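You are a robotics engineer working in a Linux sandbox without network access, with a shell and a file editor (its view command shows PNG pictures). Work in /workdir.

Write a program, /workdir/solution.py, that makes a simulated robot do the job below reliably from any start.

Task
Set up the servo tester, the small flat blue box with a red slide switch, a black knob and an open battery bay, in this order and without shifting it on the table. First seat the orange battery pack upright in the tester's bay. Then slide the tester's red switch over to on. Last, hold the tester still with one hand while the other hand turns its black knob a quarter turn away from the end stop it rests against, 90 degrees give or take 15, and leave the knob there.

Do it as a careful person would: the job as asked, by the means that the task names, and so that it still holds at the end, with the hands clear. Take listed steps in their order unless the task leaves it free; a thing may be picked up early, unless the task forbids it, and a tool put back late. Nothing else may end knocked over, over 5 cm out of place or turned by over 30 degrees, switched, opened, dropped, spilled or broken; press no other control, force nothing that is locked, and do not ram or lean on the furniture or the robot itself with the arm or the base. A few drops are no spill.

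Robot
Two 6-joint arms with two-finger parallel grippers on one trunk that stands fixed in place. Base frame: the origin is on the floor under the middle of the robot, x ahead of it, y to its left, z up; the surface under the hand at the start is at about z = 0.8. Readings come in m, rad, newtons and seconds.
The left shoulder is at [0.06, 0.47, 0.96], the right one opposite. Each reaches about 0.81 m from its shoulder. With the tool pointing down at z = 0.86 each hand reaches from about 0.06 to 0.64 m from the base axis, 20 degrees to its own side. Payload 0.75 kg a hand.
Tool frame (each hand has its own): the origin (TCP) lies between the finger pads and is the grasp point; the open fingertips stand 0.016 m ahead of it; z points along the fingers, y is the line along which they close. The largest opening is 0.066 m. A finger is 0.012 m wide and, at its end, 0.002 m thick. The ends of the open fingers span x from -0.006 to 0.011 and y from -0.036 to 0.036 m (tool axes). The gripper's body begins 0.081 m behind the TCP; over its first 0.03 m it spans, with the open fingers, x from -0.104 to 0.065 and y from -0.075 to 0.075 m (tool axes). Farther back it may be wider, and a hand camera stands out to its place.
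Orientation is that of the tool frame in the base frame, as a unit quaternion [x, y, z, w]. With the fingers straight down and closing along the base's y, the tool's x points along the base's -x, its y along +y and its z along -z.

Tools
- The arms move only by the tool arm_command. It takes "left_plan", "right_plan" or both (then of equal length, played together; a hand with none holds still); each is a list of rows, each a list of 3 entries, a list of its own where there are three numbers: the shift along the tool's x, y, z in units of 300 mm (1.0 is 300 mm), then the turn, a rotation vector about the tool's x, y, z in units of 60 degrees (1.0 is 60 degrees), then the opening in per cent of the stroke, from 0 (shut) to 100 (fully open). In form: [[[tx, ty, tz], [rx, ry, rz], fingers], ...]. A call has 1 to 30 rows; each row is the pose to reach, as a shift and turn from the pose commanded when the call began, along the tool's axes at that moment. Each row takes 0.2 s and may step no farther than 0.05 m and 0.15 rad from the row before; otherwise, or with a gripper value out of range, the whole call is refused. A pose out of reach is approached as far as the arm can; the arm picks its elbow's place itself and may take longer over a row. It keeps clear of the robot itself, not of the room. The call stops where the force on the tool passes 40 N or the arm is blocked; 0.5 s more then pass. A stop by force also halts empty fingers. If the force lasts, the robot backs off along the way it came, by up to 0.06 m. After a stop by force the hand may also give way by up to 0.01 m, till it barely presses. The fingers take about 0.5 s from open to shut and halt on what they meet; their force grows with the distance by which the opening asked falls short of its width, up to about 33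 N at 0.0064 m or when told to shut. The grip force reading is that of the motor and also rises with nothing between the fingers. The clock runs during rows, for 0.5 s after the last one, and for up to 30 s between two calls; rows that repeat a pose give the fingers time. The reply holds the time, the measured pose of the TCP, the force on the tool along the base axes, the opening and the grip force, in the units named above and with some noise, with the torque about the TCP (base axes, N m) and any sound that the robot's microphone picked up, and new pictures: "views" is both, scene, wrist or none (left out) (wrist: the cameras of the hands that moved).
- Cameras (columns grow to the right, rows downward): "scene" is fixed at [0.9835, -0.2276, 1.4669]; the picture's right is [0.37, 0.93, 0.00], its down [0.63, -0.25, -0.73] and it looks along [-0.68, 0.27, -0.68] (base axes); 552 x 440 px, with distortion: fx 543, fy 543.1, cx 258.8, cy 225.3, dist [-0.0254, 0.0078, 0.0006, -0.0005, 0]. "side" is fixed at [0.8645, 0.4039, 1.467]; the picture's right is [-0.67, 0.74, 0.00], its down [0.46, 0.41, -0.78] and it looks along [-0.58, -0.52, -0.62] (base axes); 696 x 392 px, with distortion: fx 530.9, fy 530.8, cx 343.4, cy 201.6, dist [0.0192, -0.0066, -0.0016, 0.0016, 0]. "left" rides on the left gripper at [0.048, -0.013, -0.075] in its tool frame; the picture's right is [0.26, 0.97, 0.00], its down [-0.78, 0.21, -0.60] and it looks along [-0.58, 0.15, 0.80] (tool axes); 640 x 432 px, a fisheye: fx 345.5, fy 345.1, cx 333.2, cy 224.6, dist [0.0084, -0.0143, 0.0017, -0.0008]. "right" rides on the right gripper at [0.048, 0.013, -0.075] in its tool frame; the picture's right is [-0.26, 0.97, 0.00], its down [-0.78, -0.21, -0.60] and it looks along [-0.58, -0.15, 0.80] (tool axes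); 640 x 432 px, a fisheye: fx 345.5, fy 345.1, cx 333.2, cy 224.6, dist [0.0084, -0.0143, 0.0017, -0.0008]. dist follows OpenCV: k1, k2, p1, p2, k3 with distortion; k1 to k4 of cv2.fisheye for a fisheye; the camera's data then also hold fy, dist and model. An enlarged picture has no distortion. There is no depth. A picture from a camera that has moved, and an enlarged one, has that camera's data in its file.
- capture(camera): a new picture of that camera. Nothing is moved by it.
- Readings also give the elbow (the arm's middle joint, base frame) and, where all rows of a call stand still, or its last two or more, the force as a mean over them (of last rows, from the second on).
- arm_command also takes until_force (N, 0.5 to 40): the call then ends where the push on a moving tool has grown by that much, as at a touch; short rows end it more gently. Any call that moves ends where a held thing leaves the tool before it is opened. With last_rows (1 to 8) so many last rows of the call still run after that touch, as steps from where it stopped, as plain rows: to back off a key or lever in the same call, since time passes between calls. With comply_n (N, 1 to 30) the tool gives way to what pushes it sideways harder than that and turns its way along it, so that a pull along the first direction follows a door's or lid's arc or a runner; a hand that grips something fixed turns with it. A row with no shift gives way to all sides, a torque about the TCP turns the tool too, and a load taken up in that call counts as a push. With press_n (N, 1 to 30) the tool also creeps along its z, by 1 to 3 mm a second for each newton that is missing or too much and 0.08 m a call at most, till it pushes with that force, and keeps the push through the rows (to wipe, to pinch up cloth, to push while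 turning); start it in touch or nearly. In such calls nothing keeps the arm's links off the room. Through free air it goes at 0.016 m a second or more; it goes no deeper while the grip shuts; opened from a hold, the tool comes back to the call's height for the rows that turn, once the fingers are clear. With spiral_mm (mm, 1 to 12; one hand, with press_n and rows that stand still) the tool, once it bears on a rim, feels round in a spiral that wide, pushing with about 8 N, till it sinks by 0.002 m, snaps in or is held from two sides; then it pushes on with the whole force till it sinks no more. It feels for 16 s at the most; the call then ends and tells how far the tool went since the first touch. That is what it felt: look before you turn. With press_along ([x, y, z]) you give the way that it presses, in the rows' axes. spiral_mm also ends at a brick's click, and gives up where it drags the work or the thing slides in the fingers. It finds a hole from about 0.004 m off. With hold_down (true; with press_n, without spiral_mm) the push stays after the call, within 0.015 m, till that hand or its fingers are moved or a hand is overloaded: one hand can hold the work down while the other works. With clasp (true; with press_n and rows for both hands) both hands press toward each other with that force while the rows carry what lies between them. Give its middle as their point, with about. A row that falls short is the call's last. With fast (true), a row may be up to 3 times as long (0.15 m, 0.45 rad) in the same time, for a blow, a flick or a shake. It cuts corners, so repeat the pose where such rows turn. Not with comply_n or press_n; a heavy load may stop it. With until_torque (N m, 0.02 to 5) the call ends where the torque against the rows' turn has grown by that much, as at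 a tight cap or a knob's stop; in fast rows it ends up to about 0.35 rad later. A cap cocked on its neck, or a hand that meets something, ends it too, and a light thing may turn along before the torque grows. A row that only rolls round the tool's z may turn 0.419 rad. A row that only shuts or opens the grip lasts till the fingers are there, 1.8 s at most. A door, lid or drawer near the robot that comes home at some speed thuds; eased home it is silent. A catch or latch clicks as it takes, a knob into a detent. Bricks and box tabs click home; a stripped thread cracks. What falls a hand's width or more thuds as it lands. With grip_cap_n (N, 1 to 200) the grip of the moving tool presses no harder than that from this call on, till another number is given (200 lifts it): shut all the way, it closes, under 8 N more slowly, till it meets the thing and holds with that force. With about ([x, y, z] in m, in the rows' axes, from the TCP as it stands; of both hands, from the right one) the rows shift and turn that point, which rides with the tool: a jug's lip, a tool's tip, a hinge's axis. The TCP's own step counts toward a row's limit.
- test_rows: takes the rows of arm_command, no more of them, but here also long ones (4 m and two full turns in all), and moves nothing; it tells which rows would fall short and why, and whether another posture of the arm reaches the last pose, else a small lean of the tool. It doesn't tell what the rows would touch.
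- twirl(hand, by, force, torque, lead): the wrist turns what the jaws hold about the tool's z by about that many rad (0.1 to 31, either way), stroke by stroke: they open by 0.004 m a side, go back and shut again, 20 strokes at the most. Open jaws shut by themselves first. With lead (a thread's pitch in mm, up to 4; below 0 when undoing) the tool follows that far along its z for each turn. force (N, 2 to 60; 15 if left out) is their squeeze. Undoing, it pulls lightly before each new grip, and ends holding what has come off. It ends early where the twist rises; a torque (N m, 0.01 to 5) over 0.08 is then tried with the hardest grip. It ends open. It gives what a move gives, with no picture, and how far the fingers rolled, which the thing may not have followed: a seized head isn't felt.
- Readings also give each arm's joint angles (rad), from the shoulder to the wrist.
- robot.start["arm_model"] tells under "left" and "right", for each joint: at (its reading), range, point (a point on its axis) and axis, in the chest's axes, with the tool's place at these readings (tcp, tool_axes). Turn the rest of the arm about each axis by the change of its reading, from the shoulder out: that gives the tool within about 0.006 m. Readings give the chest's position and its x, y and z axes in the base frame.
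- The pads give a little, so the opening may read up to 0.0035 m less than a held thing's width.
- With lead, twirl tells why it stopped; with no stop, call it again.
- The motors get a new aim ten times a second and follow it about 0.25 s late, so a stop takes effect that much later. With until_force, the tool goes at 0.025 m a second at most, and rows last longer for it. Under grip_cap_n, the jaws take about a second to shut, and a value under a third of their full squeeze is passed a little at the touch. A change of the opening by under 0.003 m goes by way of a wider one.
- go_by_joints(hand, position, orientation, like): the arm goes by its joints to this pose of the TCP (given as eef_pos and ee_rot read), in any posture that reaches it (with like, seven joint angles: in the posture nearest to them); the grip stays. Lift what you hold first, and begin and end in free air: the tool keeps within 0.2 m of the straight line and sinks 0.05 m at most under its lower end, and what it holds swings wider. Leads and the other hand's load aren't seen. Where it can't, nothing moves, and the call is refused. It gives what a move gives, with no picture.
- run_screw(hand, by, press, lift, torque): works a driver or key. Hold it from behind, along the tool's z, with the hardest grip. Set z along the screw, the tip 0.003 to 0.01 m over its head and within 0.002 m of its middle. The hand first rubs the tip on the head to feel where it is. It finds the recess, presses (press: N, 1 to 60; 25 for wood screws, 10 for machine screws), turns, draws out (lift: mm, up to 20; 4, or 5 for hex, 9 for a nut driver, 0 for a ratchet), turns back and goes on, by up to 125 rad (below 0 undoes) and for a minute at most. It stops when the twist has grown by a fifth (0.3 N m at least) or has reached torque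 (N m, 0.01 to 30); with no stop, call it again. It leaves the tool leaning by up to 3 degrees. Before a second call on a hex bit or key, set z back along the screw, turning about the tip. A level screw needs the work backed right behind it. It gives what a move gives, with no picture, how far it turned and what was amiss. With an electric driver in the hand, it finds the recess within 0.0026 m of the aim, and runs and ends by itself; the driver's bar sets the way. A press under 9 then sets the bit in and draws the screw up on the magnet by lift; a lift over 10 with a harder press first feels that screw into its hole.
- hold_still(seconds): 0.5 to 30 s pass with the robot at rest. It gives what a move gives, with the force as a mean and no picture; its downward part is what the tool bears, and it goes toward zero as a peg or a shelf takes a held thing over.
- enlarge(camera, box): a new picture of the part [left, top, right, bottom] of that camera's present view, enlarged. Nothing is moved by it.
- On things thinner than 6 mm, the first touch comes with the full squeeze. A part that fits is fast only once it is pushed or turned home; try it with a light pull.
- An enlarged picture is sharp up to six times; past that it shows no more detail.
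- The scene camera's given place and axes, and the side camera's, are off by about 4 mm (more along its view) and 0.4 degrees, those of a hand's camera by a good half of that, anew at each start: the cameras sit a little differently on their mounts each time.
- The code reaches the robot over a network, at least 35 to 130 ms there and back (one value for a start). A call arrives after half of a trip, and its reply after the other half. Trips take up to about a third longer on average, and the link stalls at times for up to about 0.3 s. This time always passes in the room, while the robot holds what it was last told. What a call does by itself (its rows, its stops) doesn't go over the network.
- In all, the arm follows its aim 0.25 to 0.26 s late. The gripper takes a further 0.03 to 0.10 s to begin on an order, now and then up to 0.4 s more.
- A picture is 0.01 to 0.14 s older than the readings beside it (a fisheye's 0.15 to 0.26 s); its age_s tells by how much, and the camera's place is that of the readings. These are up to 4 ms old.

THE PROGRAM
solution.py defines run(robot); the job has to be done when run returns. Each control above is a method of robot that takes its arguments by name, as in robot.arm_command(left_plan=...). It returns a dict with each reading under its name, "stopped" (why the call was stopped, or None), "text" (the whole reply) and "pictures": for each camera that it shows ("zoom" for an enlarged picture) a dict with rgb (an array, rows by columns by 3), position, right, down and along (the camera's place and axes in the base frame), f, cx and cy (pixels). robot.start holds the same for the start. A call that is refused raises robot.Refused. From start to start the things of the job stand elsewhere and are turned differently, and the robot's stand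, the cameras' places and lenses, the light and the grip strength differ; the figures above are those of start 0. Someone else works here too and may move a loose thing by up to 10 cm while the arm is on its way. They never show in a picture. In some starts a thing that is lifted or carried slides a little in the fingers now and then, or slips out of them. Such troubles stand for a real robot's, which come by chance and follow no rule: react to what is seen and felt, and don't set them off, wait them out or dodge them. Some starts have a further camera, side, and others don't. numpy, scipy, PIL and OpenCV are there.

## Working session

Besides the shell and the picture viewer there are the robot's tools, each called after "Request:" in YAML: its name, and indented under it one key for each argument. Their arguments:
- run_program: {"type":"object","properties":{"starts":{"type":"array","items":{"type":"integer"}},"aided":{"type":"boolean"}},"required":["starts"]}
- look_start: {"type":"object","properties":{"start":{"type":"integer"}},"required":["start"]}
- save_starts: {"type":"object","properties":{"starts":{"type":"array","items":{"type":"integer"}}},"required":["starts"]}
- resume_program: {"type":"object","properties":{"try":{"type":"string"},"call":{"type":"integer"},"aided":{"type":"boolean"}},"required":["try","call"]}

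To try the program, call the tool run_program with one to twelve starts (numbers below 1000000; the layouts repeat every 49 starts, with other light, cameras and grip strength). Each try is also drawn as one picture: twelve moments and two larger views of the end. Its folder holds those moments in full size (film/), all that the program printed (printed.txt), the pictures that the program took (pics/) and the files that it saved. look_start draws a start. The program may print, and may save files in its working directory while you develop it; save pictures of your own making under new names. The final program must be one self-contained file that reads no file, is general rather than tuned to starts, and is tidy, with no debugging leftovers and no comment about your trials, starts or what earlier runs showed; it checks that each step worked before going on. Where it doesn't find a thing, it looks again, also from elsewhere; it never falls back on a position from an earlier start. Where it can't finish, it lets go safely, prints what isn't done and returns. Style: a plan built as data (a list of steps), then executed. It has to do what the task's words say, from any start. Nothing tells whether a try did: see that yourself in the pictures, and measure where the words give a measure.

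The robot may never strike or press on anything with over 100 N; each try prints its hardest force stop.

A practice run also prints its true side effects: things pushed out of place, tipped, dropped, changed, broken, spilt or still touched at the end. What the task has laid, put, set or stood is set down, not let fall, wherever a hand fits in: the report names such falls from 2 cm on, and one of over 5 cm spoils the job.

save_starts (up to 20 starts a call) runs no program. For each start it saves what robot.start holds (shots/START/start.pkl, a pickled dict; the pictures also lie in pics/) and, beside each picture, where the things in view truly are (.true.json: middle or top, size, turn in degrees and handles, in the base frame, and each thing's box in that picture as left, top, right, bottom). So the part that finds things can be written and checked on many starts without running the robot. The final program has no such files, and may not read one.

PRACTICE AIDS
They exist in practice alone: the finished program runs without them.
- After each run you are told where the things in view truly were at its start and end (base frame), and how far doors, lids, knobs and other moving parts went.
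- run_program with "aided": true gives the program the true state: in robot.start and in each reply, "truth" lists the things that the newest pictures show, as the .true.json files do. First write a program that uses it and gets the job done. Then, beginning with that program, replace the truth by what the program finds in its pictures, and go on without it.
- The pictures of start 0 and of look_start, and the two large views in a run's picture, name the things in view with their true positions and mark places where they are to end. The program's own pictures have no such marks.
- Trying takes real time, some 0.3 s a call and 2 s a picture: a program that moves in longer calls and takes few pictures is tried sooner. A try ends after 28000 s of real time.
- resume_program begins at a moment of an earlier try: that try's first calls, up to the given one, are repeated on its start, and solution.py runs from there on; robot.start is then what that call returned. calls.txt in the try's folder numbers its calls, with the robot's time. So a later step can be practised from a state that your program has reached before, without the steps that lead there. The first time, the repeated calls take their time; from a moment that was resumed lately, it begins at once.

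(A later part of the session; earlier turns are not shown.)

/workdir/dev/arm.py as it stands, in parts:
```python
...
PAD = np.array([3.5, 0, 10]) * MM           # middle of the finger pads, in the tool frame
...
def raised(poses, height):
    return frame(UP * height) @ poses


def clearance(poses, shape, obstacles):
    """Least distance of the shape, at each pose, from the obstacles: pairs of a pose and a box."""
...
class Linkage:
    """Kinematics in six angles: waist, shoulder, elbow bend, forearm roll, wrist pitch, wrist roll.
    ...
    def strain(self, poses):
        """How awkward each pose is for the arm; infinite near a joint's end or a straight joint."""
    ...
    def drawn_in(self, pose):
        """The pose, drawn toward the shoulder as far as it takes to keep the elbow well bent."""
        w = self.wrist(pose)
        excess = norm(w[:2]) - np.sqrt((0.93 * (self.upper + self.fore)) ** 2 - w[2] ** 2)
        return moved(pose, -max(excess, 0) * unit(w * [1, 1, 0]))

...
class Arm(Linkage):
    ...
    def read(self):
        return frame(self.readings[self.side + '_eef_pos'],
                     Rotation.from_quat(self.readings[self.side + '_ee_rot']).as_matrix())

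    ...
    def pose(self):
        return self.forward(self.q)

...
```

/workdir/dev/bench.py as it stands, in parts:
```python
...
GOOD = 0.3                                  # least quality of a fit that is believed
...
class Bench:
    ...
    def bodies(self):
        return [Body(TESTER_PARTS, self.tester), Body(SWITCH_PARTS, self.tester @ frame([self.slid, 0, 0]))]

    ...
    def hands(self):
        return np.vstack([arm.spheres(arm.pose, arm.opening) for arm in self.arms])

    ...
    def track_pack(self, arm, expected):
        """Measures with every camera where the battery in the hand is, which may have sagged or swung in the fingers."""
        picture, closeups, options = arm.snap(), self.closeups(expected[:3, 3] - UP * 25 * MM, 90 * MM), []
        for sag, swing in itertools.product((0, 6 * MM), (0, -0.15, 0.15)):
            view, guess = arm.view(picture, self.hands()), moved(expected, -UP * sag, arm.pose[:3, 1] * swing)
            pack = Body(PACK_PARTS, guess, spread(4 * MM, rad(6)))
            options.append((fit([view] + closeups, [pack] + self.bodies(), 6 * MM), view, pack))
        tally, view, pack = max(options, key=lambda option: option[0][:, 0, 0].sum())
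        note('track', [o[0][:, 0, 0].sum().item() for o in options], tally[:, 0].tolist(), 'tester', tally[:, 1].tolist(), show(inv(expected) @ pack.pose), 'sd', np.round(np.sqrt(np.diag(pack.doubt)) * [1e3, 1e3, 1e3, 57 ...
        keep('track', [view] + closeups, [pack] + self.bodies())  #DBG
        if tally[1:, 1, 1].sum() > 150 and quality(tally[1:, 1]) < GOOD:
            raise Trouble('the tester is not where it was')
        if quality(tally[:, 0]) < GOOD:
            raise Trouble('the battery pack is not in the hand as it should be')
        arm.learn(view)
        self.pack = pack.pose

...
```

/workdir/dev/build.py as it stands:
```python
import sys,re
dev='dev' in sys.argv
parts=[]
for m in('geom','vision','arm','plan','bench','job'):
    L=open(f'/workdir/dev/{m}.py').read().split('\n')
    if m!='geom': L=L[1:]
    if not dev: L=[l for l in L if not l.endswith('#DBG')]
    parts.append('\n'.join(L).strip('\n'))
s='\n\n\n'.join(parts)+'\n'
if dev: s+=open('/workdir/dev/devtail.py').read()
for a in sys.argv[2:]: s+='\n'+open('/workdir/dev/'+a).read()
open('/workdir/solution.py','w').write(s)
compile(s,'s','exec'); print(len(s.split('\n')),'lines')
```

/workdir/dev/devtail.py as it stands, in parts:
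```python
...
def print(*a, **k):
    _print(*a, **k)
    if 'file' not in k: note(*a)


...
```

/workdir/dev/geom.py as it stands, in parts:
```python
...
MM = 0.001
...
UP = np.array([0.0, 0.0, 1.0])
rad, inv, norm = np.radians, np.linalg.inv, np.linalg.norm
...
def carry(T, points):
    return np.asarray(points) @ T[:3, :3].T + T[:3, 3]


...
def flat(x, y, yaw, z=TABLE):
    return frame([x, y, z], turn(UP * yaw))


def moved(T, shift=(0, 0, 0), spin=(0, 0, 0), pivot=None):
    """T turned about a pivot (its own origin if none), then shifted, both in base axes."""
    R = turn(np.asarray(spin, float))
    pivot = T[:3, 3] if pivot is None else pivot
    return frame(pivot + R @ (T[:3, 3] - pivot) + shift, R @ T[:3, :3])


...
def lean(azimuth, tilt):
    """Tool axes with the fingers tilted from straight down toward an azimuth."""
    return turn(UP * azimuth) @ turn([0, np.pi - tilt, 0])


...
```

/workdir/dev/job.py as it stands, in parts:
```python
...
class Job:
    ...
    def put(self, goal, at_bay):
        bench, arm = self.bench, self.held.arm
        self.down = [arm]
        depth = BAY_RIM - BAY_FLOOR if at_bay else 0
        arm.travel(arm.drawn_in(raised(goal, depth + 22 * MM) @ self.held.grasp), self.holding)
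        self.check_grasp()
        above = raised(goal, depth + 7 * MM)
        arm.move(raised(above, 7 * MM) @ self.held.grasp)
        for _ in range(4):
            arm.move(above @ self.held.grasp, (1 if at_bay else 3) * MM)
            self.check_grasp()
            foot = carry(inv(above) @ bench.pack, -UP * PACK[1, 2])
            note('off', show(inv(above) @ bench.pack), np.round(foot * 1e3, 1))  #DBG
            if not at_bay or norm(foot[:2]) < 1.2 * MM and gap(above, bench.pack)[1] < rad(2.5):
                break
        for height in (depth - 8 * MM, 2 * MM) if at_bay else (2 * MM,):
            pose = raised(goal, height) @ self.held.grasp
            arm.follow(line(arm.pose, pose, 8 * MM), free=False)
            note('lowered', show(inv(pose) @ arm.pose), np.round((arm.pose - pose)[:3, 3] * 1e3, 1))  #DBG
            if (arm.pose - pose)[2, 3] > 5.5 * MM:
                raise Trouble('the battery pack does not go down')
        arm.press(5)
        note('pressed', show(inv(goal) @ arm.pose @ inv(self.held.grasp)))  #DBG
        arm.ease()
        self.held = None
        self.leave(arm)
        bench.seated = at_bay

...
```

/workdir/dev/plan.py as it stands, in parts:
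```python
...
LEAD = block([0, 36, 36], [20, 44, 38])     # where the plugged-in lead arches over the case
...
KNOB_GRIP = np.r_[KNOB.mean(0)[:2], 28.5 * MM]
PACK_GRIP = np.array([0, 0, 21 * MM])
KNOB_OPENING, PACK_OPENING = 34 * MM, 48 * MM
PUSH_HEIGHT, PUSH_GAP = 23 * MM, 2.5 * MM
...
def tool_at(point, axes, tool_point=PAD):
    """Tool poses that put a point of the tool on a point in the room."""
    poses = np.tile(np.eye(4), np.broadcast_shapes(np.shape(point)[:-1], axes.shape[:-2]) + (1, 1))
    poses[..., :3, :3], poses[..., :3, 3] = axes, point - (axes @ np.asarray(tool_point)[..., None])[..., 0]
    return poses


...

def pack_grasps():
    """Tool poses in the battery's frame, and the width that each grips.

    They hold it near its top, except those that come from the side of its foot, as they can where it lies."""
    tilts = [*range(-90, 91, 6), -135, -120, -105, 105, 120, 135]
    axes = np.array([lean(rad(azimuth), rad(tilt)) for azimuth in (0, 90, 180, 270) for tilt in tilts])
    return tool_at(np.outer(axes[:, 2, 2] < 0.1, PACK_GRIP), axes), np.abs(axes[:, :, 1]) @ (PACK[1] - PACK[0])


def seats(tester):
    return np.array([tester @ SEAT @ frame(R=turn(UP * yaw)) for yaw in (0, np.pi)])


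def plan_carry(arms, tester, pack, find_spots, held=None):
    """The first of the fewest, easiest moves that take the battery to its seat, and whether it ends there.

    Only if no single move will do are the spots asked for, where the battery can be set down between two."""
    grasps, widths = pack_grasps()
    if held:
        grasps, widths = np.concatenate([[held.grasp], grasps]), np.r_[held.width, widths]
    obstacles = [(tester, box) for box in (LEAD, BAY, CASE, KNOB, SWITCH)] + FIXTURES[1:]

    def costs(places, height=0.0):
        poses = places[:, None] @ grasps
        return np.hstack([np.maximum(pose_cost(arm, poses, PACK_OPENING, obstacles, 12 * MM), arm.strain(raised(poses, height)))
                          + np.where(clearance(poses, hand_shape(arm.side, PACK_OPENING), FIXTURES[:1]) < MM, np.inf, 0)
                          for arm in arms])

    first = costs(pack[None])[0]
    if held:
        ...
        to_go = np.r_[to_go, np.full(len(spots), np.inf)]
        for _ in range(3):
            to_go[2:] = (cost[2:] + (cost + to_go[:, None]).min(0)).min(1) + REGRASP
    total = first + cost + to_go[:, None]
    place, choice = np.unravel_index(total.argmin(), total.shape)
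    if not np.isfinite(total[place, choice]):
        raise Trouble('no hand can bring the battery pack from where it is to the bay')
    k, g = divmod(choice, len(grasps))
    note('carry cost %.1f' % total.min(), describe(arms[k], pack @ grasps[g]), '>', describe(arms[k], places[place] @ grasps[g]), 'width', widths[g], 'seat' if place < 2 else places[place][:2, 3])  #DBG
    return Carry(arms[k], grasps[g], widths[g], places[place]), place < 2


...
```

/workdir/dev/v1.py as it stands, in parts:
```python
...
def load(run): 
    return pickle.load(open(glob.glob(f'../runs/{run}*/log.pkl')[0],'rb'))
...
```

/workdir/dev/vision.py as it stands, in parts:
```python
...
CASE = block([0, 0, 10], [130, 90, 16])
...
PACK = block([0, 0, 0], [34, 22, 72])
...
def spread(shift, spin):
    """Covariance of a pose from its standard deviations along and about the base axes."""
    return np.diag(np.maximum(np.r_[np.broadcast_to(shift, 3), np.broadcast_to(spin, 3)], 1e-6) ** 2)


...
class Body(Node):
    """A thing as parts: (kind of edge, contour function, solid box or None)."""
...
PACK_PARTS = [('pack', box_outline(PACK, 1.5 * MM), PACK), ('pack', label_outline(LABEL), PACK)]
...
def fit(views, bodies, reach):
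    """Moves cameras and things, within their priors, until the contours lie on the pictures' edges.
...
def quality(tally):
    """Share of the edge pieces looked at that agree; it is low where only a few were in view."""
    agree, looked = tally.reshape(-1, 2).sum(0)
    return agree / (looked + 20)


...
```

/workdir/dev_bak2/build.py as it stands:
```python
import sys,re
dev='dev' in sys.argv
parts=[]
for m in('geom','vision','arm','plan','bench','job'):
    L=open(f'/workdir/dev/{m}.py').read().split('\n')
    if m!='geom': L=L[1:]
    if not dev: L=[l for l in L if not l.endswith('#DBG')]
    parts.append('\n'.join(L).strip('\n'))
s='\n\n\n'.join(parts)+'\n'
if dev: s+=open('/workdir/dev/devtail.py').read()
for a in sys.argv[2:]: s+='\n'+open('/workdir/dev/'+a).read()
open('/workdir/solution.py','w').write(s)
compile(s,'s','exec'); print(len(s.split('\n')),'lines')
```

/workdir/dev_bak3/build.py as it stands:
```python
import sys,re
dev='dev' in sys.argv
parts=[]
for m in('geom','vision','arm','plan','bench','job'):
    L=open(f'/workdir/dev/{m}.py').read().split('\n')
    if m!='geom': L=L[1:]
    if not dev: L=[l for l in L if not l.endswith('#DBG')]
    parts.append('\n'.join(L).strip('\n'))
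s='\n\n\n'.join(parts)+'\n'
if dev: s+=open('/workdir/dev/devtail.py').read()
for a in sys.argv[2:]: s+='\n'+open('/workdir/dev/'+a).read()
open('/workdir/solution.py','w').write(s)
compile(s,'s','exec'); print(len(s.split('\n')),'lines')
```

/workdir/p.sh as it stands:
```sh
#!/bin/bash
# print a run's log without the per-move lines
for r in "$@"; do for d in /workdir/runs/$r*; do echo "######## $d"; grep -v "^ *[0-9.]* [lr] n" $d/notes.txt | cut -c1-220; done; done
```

View /tmp/a.png

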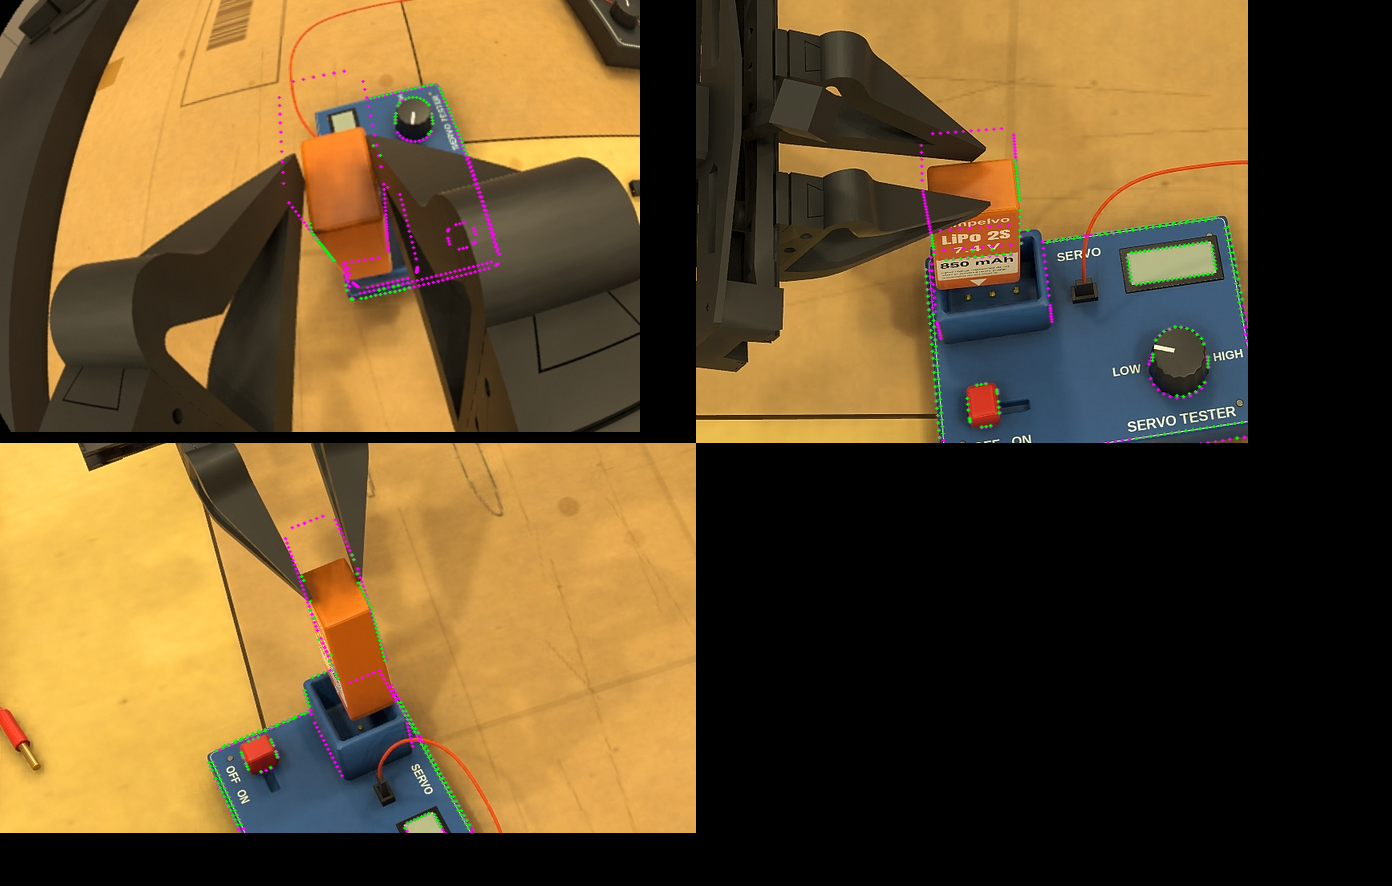

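```bash
cd /workdir; ./p.sh 027_start3008 027_start3014 | grep -E "^###|track|off|lowered|While|gripped|TRUTH|cost|pressed" | cut -c1-230; echo; grep -h "^track" runs/02[3467]*/notes.txt | sed -E 's/.*tester \[\[.*\]\] \[([^|]*)\|([^]]*)\].*/\1 \2/' | awk '{if ($3<-3||$3>3||$4*$4+$5*$5>25) print}' | head -50
```

```text
######## /workdir/runs/027_start3008
   TRUTH ry pack ([0.349, 0.08, 0.836], -84.0, 0);  switch 0.0;  tester ([0.477, 0.02, 0.822], 121.0, 0); er knob -70.0
carry cost 1.1 l tilt36 bank -0 bend1.72 lift0.55 > l tilt36 bank -0 bend0.96 lift0.93 width 0.022000000000000006 seat
gripped 0.0212 0.022000000000000006 [-1.1 -1.4 -0.9 | 1.4 -0.3 2.0]
While trying to seat the battery pack in the bay: the battery pack has slipped out of the fingers.
   TRUTH ry pack ([0.349, 0.08, 0.836], -84.0, 0);  switch 0.0;  tester ([0.477, 0.02, 0.822], 121.0, 0); er knob -70.0
   TRUTH ry pack ([0.346, 0.075, 0.836], -84.0, 0);  switch 0.0;  tester ([0.477, 0.02, 0.822], 121.0, 0); er knob -70.0
carry cost 1.3 r tilt36 bank  0 bend0.74 lift1.08 > r tilt36 bank -0 bend1.17 lift0.81 width 0.034000000000000016 seat
gripped 0.0332 0.034000000000000016 [-1.3 0.4 -0.2 | 0.3 -0.3 0.6]
While trying to seat the battery pack in the bay: the battery pack has slipped out of the fingers.
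   TRUTH ry pack ([0.346, 0.075, 0.836], -84.0, 0);  switch 0.0;  tester ([0.477, 0.02, 0.822], 121.0, 0); er knob -70.0
   TRUTH ry pack ([0.344, 0.07, 0.836], -81.0, 0);  switch 0.0;  tester ([0.477, 0.02, 0.822], 121.0, 0); er knob -70.0
carry cost 1.5 l tilt36 bank -0 bend1.74 lift0.55 > l tilt36 bank  0 bend1.00 lift0.91 width 0.022 seat
gripped 0.0211 0.022 [1.1 -0.8 0.7 | -0.7 -0.0 0.9]
track [143, 142, 143, 145, 146, 145] [[21, 34], [64, 82], [61, 71]] tester [[101, 113], [251, 292], [194, 219]] [1.2 -0.3 0.7 | -0.4 -0.0 0.2] sd [0.2 0.1 0.3 0.3 0.4 0.7] view [-0.6  0.3  0.3 -0.3 -0.  -0. ]
track [133, 133, 134, 133, 133, 133] [[19, 33], [60, 82], [55, 72]] tester [[114, 131], [254, 302], [210, 252]] [0.4 -0.2 -0.9 | -0.3 -0.6 -0.2] sd [0.2 0.2 0.3 0.3 0.3 0.7] view [ 0.1  0.1 -0.1 -0.2 -0.  -0. ]
off [-0.0 -0.1 -1.2 | -0.3 -0.4 -0.2] [  0.2  -0.3 -37.2]
lowered [6.8 0.0 -3.3 | 0.2 0.9 0.0] [ 1.8 -2.9  6.7]
While trying to seat the battery pack in the bay: the battery pack does not go down.
   TRUTH ry pack ([0.478, -0.023, 0.886], -59.0, 0);  switch 0.0;  tester ([0.477, 0.02, 0.822], 121.0, 0); er knob -70.0
   TRUTH ry pack ([0.343, 0.352, 0.997], 159.0, 47);  switch -0.0;  tester ([0.477, 0.02, 0.822], 121.0, 0); er knob -70.0
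carry cost 1.7 l tilt37 bank  1 bend0.96 lift0.88 > l tilt37 bank  1 bend1.00 lift0.91 width 0.022 seat
track [141, 141, 142, 143, 145, 143] [[21, 35], [62, 84], [62, 72]] tester [[70, 103], [252, 293], [195, 220]] [-0.7 1.0 -2.5 | 0.7 3.4 -1.1] sd [0.2 0.1 0.3 0.3 0.3 0.7] view [-0.9  0.2  0.1 -0.4  0.  -0. ]
track [141, 140, 139, 141, 142, 139] [[21, 36], [63, 84], [58, 73]] tester [[91, 113], [256, 305], [209, 249]] [-0.4 0.1 -0.2 | 0.2 0.3 0.6] sd [0.2 0.1 0.3 0.3 0.4 0.7] view [ 0.2  0.  -0.1  0.1 -0.1 -0. ]
off [-0.2 0.4 0.7 | 0.4 0.2 0.9] [ -0.3   0.7 -35.3]
lowered [-0.1 1.7 1.4 | -0.1 0.2 0.1] [-1.2 -1.5 -1.2]
lowered [2.9 0.1 -0.9 | -0.2 0.2 0.3] [ 0.9 -1.7  2.4]
pressed [-2.0 0.1 -0.0 | -0.0 0.0 -0.8]
   TRUTH ry pack ([0.479, -0.026, 0.858], -60.0, 0);  switch 0.0;  tester ([0.477, 0.019, 0.822], 121.0, 0); er knob -70.0
slide cost 1.7 r tilt56 bank 53 bend0.79 lift1.20 0 z [ 0.73 -0.4  -0.56] tips [[-58.0, -29.0, 26.0], [-58.0, -29.0, 26.0]] room 14
   TRUTH ry pack ([0.479, -0.026, 0.858], -60.0, 0);  switch 0.012;  tester ([0.477, 0.019, 0.822], 121.0, 0); er knob -70.0
turn cost 1.8 l tilt24 bank  0 bend1.12 lift0.90 -90 hold r tilt48 bank 29 bend0.89 lift1.12 [-56. -35.  25.]
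knob gripped 0.0225 [-0.5 -0.1  0.1] bend 1.11
   TRUTH ry pack ([0.479, -0.026, 0.858], -60.0, 0);  switch 0.012;  tester ([0.477, 0.019, 0.822], 121.0, 0); er knob 20.1
   TRUTH ry pack ([0.479, -0.026, 0.858], -60.0, 0);  switch 0.012;  tester ([0.477, 0.019, 0.822], 121.0, 0); er knob 20.1
######## /workdir/runs/027_start3014
   TRUTH ry pack ([0.488, 0.135, 0.836], 28.0, 0);  switch 0.0;  tester ([0.409, -0.117, 0.822], -72.0, 0); er knob -70.0
carry cost 1.1 l tilt36 bank  0 bend1.13 lift0.88 > l tilt36 bank -0 bend0.92 lift0.95 width 0.022000000000000002 seat
gripped 0.0212 0.022000000000000002 [0.6 0.8 1.3 | -0.4 0.0 -0.2]
While trying to seat the battery pack in the bay: the battery pack has slipped out of the fingers.
   TRUTH ry pack ([0.488, 0.135, 0.836], 28.0, 0);  switch 0.0;  tester ([0.409, -0.117, 0.822], -72.0, 0); er knob -70.0
   TRUTH ry pack ([0.507, 0.155, 0.836], 24.0, 0);  switch 0.0;  tester ([0.409, -0.117, 0.822], -72.0, 0); er knob -70.0
carry cost 1.4 l tilt36 bank  0 bend1.20 lift0.85 > l tilt36 bank  0 bend0.96 lift0.93 width 0.022000000000000002 seat
gripped 0.0211 0.022000000000000002 [0.8 0.7 0.4 | 0.5 0.1 -0.5]
track [149, 150, 150, 150, 150, 149] [[34, 45], [51, 70], [65, 82]] tester [[186, 199], [245, 291], [245, 295]] [2.2 -0.6 0.7 | -0.6 -3.6 -0.0] sd [0.2 0.1 0.3 0.3 0.3 0.7] view [ 0.5  0.   0.  -0.1  0.4 -0. ]
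track [155, 154, 154, 155, 155, 154] [[34, 41], [54, 69], [67, 81]] tester [[191, 226], [244, 288], [255, 306]] [0.1 -0.2 -3.6 | 0.2 -0.3 0.4] sd [0.2 0.1 0.3 0.3 0.3 0.7] view [-0.2  0.   0.1 -0.   0.  -0. ]
off [0.7 0.3 -1.7 | 0.2 -0.4 0.5] [  1.    0.4 -37.7]
lowered [5.5 -1.9 -5.6 | 0.5 1.0 0.3] [ 2.3 -0.9  7.7]
While trying to seat the battery pack in the bay: the battery pack does not go down.
   TRUTH ry pack ([0.419, -0.075, 0.886], -71.0, 1);  switch 0.0;  tester ([0.409, -0.117, 0.822], -72.0, 0); er knob -70.0; contact -0.0
   TRUTH ry pack ([0.343, 0.352, 0.991], 158.0, 43);  switch 0.0;  tester ([0.409, -0.117, 0.822], -72.0, 0); er knob -70.0; contact -0.0
carry cost 1.6 l tilt33 bank -0 bend0.84 lift0.93 > l tilt32 bank -0 bend0.87 lift0.96 width 0.022000000000000002 seat
track [143, 148, 145, 146, 94, 144] [[37, 44], [49, 71], [62, 84]] tester [[175, 191], [246, 299], [243, 291]] [1.7 1.8 -3.4 | -1.1 -3.8 -1.5] sd [0.2 0.1 0.3 0.3 0.3 0.8] view [ 1.8  0.9 -1.5 -0.2  0.8 -0.4]
track [154, 154, 154, 154, 154, 154] [[35, 44], [52, 67], [67, 82]] tester [[201, 220], [247, 299], [255, 305]] [0.2 -0.1 0.5 | 0.0 0.1 1.4] sd [0.2 0.1 0.3 0.3 0.3 0.7] view [ 0.2 -0.3  0.3 -0.2 -0.2  0.1]
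off [1.0 0.4 0.3 | 0.1 -0.0 1.4] [  1.    0.5 -35.7]
lowered [-0.3 -0.3 1.8 | -0.0 -0.2 -0.1] [ 0.5 -0.5 -1.7]
lowered [0.4 -0.6 0.1 | 0.1 0.1 0.1] [ 0.7 -0.2  0.1]
pressed [-0.1 0.8 -0.6 | 0.0 0.1 0.2]
   TRUTH ry pack ([0.419, -0.074, 0.858], -71.0, 0);  switch 0.0;  tester ([0.409, -0.117, 0.822], -72.0, 0); er knob -70.0
slide cost 0.1 r tilt 8 bank  2 bend1.25 lift0.79 0 z [-0.04  0.13 -0.99] tips [[-63.0, -21.0, 23.0], [-63.0, -21.0, 23.0]] room 10
   TRUTH ry pack ([0.419, -0.074, 0.858], -71.0, 0);  switch 0.012;  tester ([0.409, -0.117, 0.822], -72.0, 0); er knob -70.0
turn cost 1.2 r tilt20 bank  0 bend1.53 lift0.67 -90 hold l tilt40 bank 24 bend1.14 lift0.95 [-54. -27.  24.]
knob gripped 0.0224 [0.2 0.4 0.6] bend 1.52
   TRUTH ry pack ([0.419, -0.074, 0.858], -71.0, 0);  switch 0.012;  tester ([0.408, -0.117, 0.822], -72.0, 0); er knob 19.6
   TRUTH ry pack ([0.419, -0.074, 0.858], -71.0, 0);  switch 0.012;  tester ([0.408, -0.117, 0.822], -72.0, 0); er knob 19.6

0.6 -1.3 -3.2   -1.3 -0.4 1.6
-3.6 -2.3 -4.3   0.4 1.1 -1.2
-0.1 0.4 -3.9   -1.6 -0.4 1.3
0.2 2.7 2.3   9.6 2.2 0.7
-3.8 3.4 -1.9   4.9 1.7 -4.9
6.9 1.8 -2.5   -5.0 -1.6 -0.0
7.4 1.1 -3.4   -4.2 -1.1 -0.4
2.9 -1.2 4.9   1.2 1.7 3.7
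1.5 -4.9 1.9   -6.5 -2.0 -2.8
-0.1 0.4 -3.9   -0.1 -0.4 2.4
0.9 -1.7 3.1   2.7 1.5 -2.9
0.9 0.5 -7.7   -1.2 0.0 0.3
0.1 -0.2 -3.6   0.2 -0.3 0.4
1.7 1.8 -3.4   -1.1 -3.8 -1.5
```

```bash
cd /workdir/dev; python3 - <<'E'
s=open('plan.py').read()
old=s[s.index('def pack_grasps():'):s.index('def seats(')]
new='''def pack_grasps():
    """Tool poses in the battery's frame, with the width that each grips and its price.

    Near its middle the battery is held best; a hand that must tilt far needs its top. Only where it lies can a
    hand come from the side of its foot."""
    tilts = [*range(-90, 91, 6), -135, -120, -105, 105, 120, 135]
    options = [(height * MM, lean(rad(azimuth), rad(tilt))) for height in (6, 21) for azimuth in (0, 90, 180, 270)
               for tilt in tilts]
    heights, axes = map(np.array, zip(*options))
    return tool_at(np.outer(heights, UP), axes), np.abs(axes[:, :, 1]) @ (PACK[1] - PACK[0]), heights / (30 * MM)


'''
s=s.replace(old,new)
s=s.replace('''    grasps, widths = pack_grasps()
    if held:
        grasps, widths = np.concatenate([[held.grasp], grasps]), np.r_[held.width, widths]
''','''    grasps, widths, price = pack_grasps()
    if held:
        grasps, widths, price = np.concatenate([[held.grasp], grasps]), np.r_[held.width, widths], np.r_[0, price]
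''')
s=s.replace('''                          for arm in arms])

    first''','''                          + price / 2 for arm in arms])

    first''')
s=s.replace("PACK_GRIP = np.array([0, 0, 21 * MM])\n","")
s=s.replace("'width', widths[g],","'width %.3f at %.0f' % (widths[g], carry(grasps[g], PAD)[2] * 1e3),")
open('plan.py','w').write(s)
s=open('bench.py').read()
s=s.replace('''        for sag, swing in itertools.product((0, 6 * MM), (0, -0.15, 0.15)):
            view, guess = arm.view(picture, self.hands()), moved(expected, -UP * sag, arm.pose[:3, 1] * swing)
            pack = Body(PACK_PARTS, guess, spread(4 * MM, rad(6)))
            options.append((fit([view] + closeups, [pack] + self.bodies(), 6 * MM), view, pack))
        tally, view, pack = max(options, key=lambda option: option[0][:, 0, 0].sum())
''','''        for sag in np.arange(0, 40, 6) * MM:
            for swing in (0, -0.15, 0.15):
                view, guess = arm.view(picture, self.hands()), moved(expected, -UP * sag, arm.pose[:3, 1] * swing)
                pack = Body(PACK_PARTS, guess, spread(4 * MM, rad(6)))
                options.append((fit([view] + closeups, [pack] + self.bodies(), 6 * MM), view, pack))
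            tally, view, pack = max(options, key=lambda option: option[0][:, 0, 0].sum())
            if sag and quality(tally[:, 0]) > 2 * GOOD:
                break
''')
open('bench.py','w').write(s)
s=open('job.py').read()
s=s.replace("raised(goal, depth + 22 * MM) @ self.held.grasp), self.holding)","raised(goal, depth + 40 * MM) @ self.held.grasp), self.holding)")
open('job.py','w').write(s)
E
cat > t_carry.py <<'E'
from dbg import *
from plan import *
import plan,time
L=json.load(open('../layouts.json')); st=pickle.load(open('../shots/0/start.pkl','rb'))
arms=[Linkage(st,s) for s in('left','right')]
out=[]; plan.note=lambda *a:out.append(' '.join(map(str,a)))
for k,l in L.items():
    T=flat(*l['t'][:2],rad(l['t'][2])); pack=flat(*l['b'][:2],rad(l['b'][2]),.836)
    def spots():
        s=np.array([flat(x, y, 0) for x in (0.36, 0.42, 0.48) for y in (-0.12, -0.06, 0, 0.06, 0.12)])
        return s[clearance(s, np.zeros((1, 4)), [(T, CASE), (T, LEAD)]) > 60 * MM][:,:2,3]
    out.clear(); t0=time.time(); m,seat=plan_carry(arms,T,pack,spots)
    r=out[0]
    if not seat: m,seat=plan_carry(arms,T,m.goal,spots); r+=' || '+out[1][6:]
    P=m.arm.drawn_in(raised(m.goal,.062)@m.grasp)
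    print(k,r,'hi %.1f'%m.arm.strain(P),'%.1fs'%(time.time()-t0))
E
python3 t_carry.py | sed 's/bank *-\?0 //g' | cut -c1-230
```

```text
0 carry cost 3.6 l tilt54 bend1.69 lift0.70 > l tilt54 bend0.78 lift1.11 width 0.034 at 21 seat hi 1.2 0.0s
1 carry cost 1.8 l tilt36 bend0.83 lift1.07 > l tilt36 bend0.86 lift1.02 width 0.022 at 6 seat hi 0.8 0.0s
2 carry cost 2.7 r tilt48 bend0.66 lift1.21 > r tilt48 bend1.40 lift0.79 width 0.022 at 6 seat hi 0.8 0.0s
3 carry cost 3.0 l tilt42 bend1.38 lift0.77 > l tilt42 bend0.76 lift1.06 width 0.034 at 21 seat hi 0.7 0.0s
4 carry cost 1.5 l tilt30 bend0.76 lift1.08 > l tilt30 bend0.81 lift1.01 width 0.022 at 6 seat hi 0.5 0.0s
5 carry cost 0.8 l tilt18 bend1.57 lift0.60 > l tilt18 bend0.84 lift0.96 width 0.022 at 6 seat hi 0.3 0.0s
6 carry cost 0.4 l tilt 6 bend1.49 lift0.63 > l tilt 6 bend0.92 lift0.91 width 0.022 at 6 seat hi 0.1 0.0s
7 carry cost 3.8 r tilt54 bend0.66 lift1.21 > r tilt54 bend1.08 lift0.96 width 0.034 at 21 seat hi 1.0 0.0s
8 carry cost 0.5 l tilt18 bend1.28 lift0.77 > l tilt18 bend1.02 lift0.87 width 0.022 at 6 seat hi 0.1 0.0s
9 carry cost 2.0 l tilt42 bend1.29 lift0.86 > l tilt42 bend0.82 lift1.06 width 0.022 at 6 seat hi 0.9 0.0s
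10 carry cost 2.9 l tilt 0 bend1.61 lift0.56 > l tilt 0 bend1.08 lift0.86 width 0.034 at 6 [0.36 0.06] || cost 0.7 r tilt24 bend1.00 lift0.94 > r tilt24 bend0.96 lift0.91 width 0.022 at 6 seat hi 0.2 1.4s
11 carry cost 3.5 l tilt 6 bend1.02 lift0.90 > l tilt 6 bend0.97 lift0.92 width 0.034 at 6 [0.42 0.06] || cost 1.3 r tilt30 bend0.92 lift1.00 > r tilt30 bend0.82 lift1.01 width 0.022 at 6 seat hi 0.5 1.4s
12 carry cost 0.5 l tilt12 bend1.80 lift0.45 > l tilt12 bend0.94 lift0.90 width 0.022 at 6 seat hi 0.1 0.0s
13 carry cost 3.4 l tilt 0 bend1.09 lift0.85 > l tilt 0 bend1.09 lift0.85 width 0.022 at 6 [0.36 0.06] || cost 1.2 r tilt30 bend1.11 lift0.90 > r tilt30 bend0.85 lift0.99 width 0.022 at 6 seat hi 0.5 1.2s
14 carry cost 1.1 l tilt30 bend1.49 lift0.69 > l tilt30 bend0.88 lift0.98 width 0.022 at 6 seat hi 0.4 0.0s
15 carry cost 3.5 l tilt 6 bend1.91 lift0.36 > l tilt 6 bend0.89 lift0.96 width 0.022 at 6 [0.36 0.  ] || cost 1.2 r tilt18 bend1.16 lift0.80 > r tilt18 bend0.89 lift0.91 width 0.034 at 21 seat hi 0.3 1.0s
16 carry cost 2.1 l tilt30 bend1.82 lift0.49 > l tilt30 bend0.74 lift1.05 width 0.022 at 6 seat hi 0.5 0.0s
17 carry cost 1.6 r tilt36 bend0.73 lift1.11 > r tilt36 bend1.45 lift0.69 width 0.022 at 6 seat hi 0.4 0.0s
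18 carry cost 0.8 l tilt24 bend1.11 lift0.87 > l tilt24 bend0.90 lift0.95 width 0.022 at 6 seat hi 0.3 0.0s
19 carry cost 1.2 l tilt30 bend1.67 lift0.58 > l tilt30 bend0.84 lift1.00 width 0.022 at 6 seat hi 0.4 0.0s
20 carry cost 1.9 r tilt30 bend1.07 lift0.89 > r tilt30 bend0.82 lift0.98 width 0.034 at 21 seat hi 0.5 0.0s
21 carry cost 1.7 l tilt30 bend1.69 lift0.58 > l tilt30 bend0.79 lift1.02 width 0.022 at 6 seat hi 0.5 0.0s
22 carry cost 0.5 l tilt12 bend0.82 lift1.01 > l tilt12 bend1.14 lift0.79 width 0.022 at 6 seat hi 0.0 0.0s
23 carry cost 3.1 l tilt48 bend2.00 lift0.46 > l tilt48 bend0.84 lift1.04 width 0.034 at 21 seat hi 0.9 0.0s
24 carry cost 3.9 l tilt 0 bend1.29 lift0.74 > l tilt 0 bend1.35 lift0.71 width 0.022 at 6 [0.36 0.12] || cost 1.7 r tilt42 bend0.91 lift1.05 > r tilt42 bend0.90 lift1.01 width 0.022 at 6 seat hi 0.6 1.1s
25 carry cost 1.3 l tilt36 bend1.14 lift0.90 > l tilt36 bend0.93 lift0.97 width 0.022 at 6 seat hi 0.4 0.0s
26 carry cost 0.6 l tilt12 bend1.49 lift0.63 > l tilt12 bend0.87 lift0.94 width 0.022 at 6 seat hi 0.2 0.0s
27 carry cost 2.9 l tilt18 bend0.80 lift1.02 > l tilt18 bend1.12 lift0.86 width 0.022 at 6 [0.36 0.  ] || cost 0.4 r tilt12 bend1.00 lift0.91 > r tilt12 bend0.99 lift0.88 width 0.022 at 6 seat hi 0.1 0.9s
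28 carry cost 2.0 r tilt36 bend0.87 lift1.02 > r tilt36 bend1.12 lift0.84 width 0.034 at 21 seat hi 0.5 0.0s
29 carry cost 1.6 r tilt24 bend0.79 lift1.02 > r tilt24 bend0.91 lift0.91 width 0.034 at 21 seat hi 0.3 0.0s
30 carry cost 1.5 l tilt30 bend0.83 lift1.05 > l tilt30 bend0.83 lift1.01 width 0.022 at 6 seat hi 0.6 0.0s
31 carry cost 0.4 l tilt12 bend1.40 lift0.69 > l tilt12 bend0.99 lift0.87 width 0.022 at 6 seat hi 0.1 0.0s
32 carry cost 3.0 r tilt48 bend0.90 lift1.09 > r tilt48 bend0.69 lift1.16 width 0.022 at 6 seat hi 1.0 0.0s
33 carry cost 0.5 l tilt18 bend0.99 lift0.92 > l tilt18 bend0.98 lift0.89 width 0.022 at 6 seat hi 0.1 0.0s
34 carry cost 0.9 l tilt24 bend0.81 lift1.03 > l tilt24 bend1.09 lift0.84 width 0.022 at 6 seat hi 0.2 0.0s
35 carry cost 2.6 l tilt 6 bend1.36 lift0.71 > l tilt 6 bend0.89 lift0.96 width 0.034 at 6 [0.36 0.  ] || cost 0.3 r tilt 6 bend0.89 lift0.96 > r tilt 6 bend1.29 lift0.70 width 0.022 at 6 seat hi 0.0 0.9s
36 carry cost 1.8 r tilt30 bend0.76 lift1.05 > r tilt30 bend1.15 lift0.80 width 0.034 at 21 seat hi 0.3 0.0s
37 carry cost 2.3 l tilt48 bend1.95 lift0.55 > l tilt48 bend0.87 lift1.06 width 0.022 at 6 seat hi 0.9 0.0s
38 carry cost 2.5 l tilt 6 bend1.03 lift0.89 > l tilt 6 bend0.89 lift0.96 width 0.034 at 6 [0.36 0.  ] || cost 0.3 r tilt 6 bend0.89 lift0.96 > r tilt 6 bend1.17 lift0.77 width 0.022 at 6 seat hi 0.0 0.9s
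39 carry cost 1.9 r tilt30 bend0.76 lift1.05 > r tilt30 bend1.35 lift0.69 width 0.034 at 21 seat hi 0.3 0.0s
```

```bash
cd /workdir/dev; sed -i 's/for height in (6, 21) for azimuth/for height in (6, 13, 21) for azimuth/' plan.py; python3 t_carry.py | sed 's/bank *-\?0 //g' | grep -v "at 6 seat" | cut -c1-230; python3 build.py dev;  python3 -c "print([(s,s%49) for s in (3020,3022,3024,3026,3028)])"
```

```text
0 carry cost 3.5 l tilt54 bend1.69 lift0.71 > l tilt54 bend0.79 lift1.13 width 0.034 at 13 seat hi 1.2 0.0s
3 carry cost 2.8 l tilt42 bend1.39 lift0.78 > l tilt42 bend0.77 lift1.06 width 0.034 at 13 seat hi 0.7 0.0s
7 carry cost 3.8 r tilt54 bend0.66 lift1.21 > r tilt54 bend1.08 lift0.96 width 0.034 at 21 seat hi 1.0 0.0s
15 carry cost 3.4 l tilt 6 bend1.91 lift0.36 > l tilt 6 bend0.89 lift0.96 width 0.022 at 6 [0.36 0.  ] || cost 1.1 r tilt18 bend1.17 lift0.82 > r tilt18 bend0.90 lift0.92 width 0.034 at 13 seat hi 0.2 1.7s
20 carry cost 1.8 r tilt30 bend1.08 lift0.90 > r tilt30 bend0.83 lift0.99 width 0.034 at 13 seat hi 0.5 0.0s
23 carry cost 3.0 l tilt42 bend1.96 lift0.47 > l tilt42 bend0.70 lift1.10 width 0.034 at 13 seat hi 0.7 0.0s
28 carry cost 2.0 r tilt36 bend0.87 lift1.02 > r tilt36 bend1.12 lift0.84 width 0.034 at 21 seat hi 0.5 0.0s
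29 carry cost 1.5 r tilt24 bend0.80 lift1.02 > r tilt24 bend0.92 lift0.92 width 0.034 at 13 seat hi 0.3 0.0s
36 carry cost 1.8 r tilt30 bend0.76 lift1.05 > r tilt30 bend1.15 lift0.80 width 0.034 at 21 seat hi 0.3 0.0s
39 carry cost 1.9 r tilt30 bend0.76 lift1.05 > r tilt30 bend1.35 lift0.69 width 0.034 at 21 seat hi 0.3 0.0s
1700 lines
[(3020, 31), (3022, 33), (3024, 35), (3026, 37), (3028, 39)]
```

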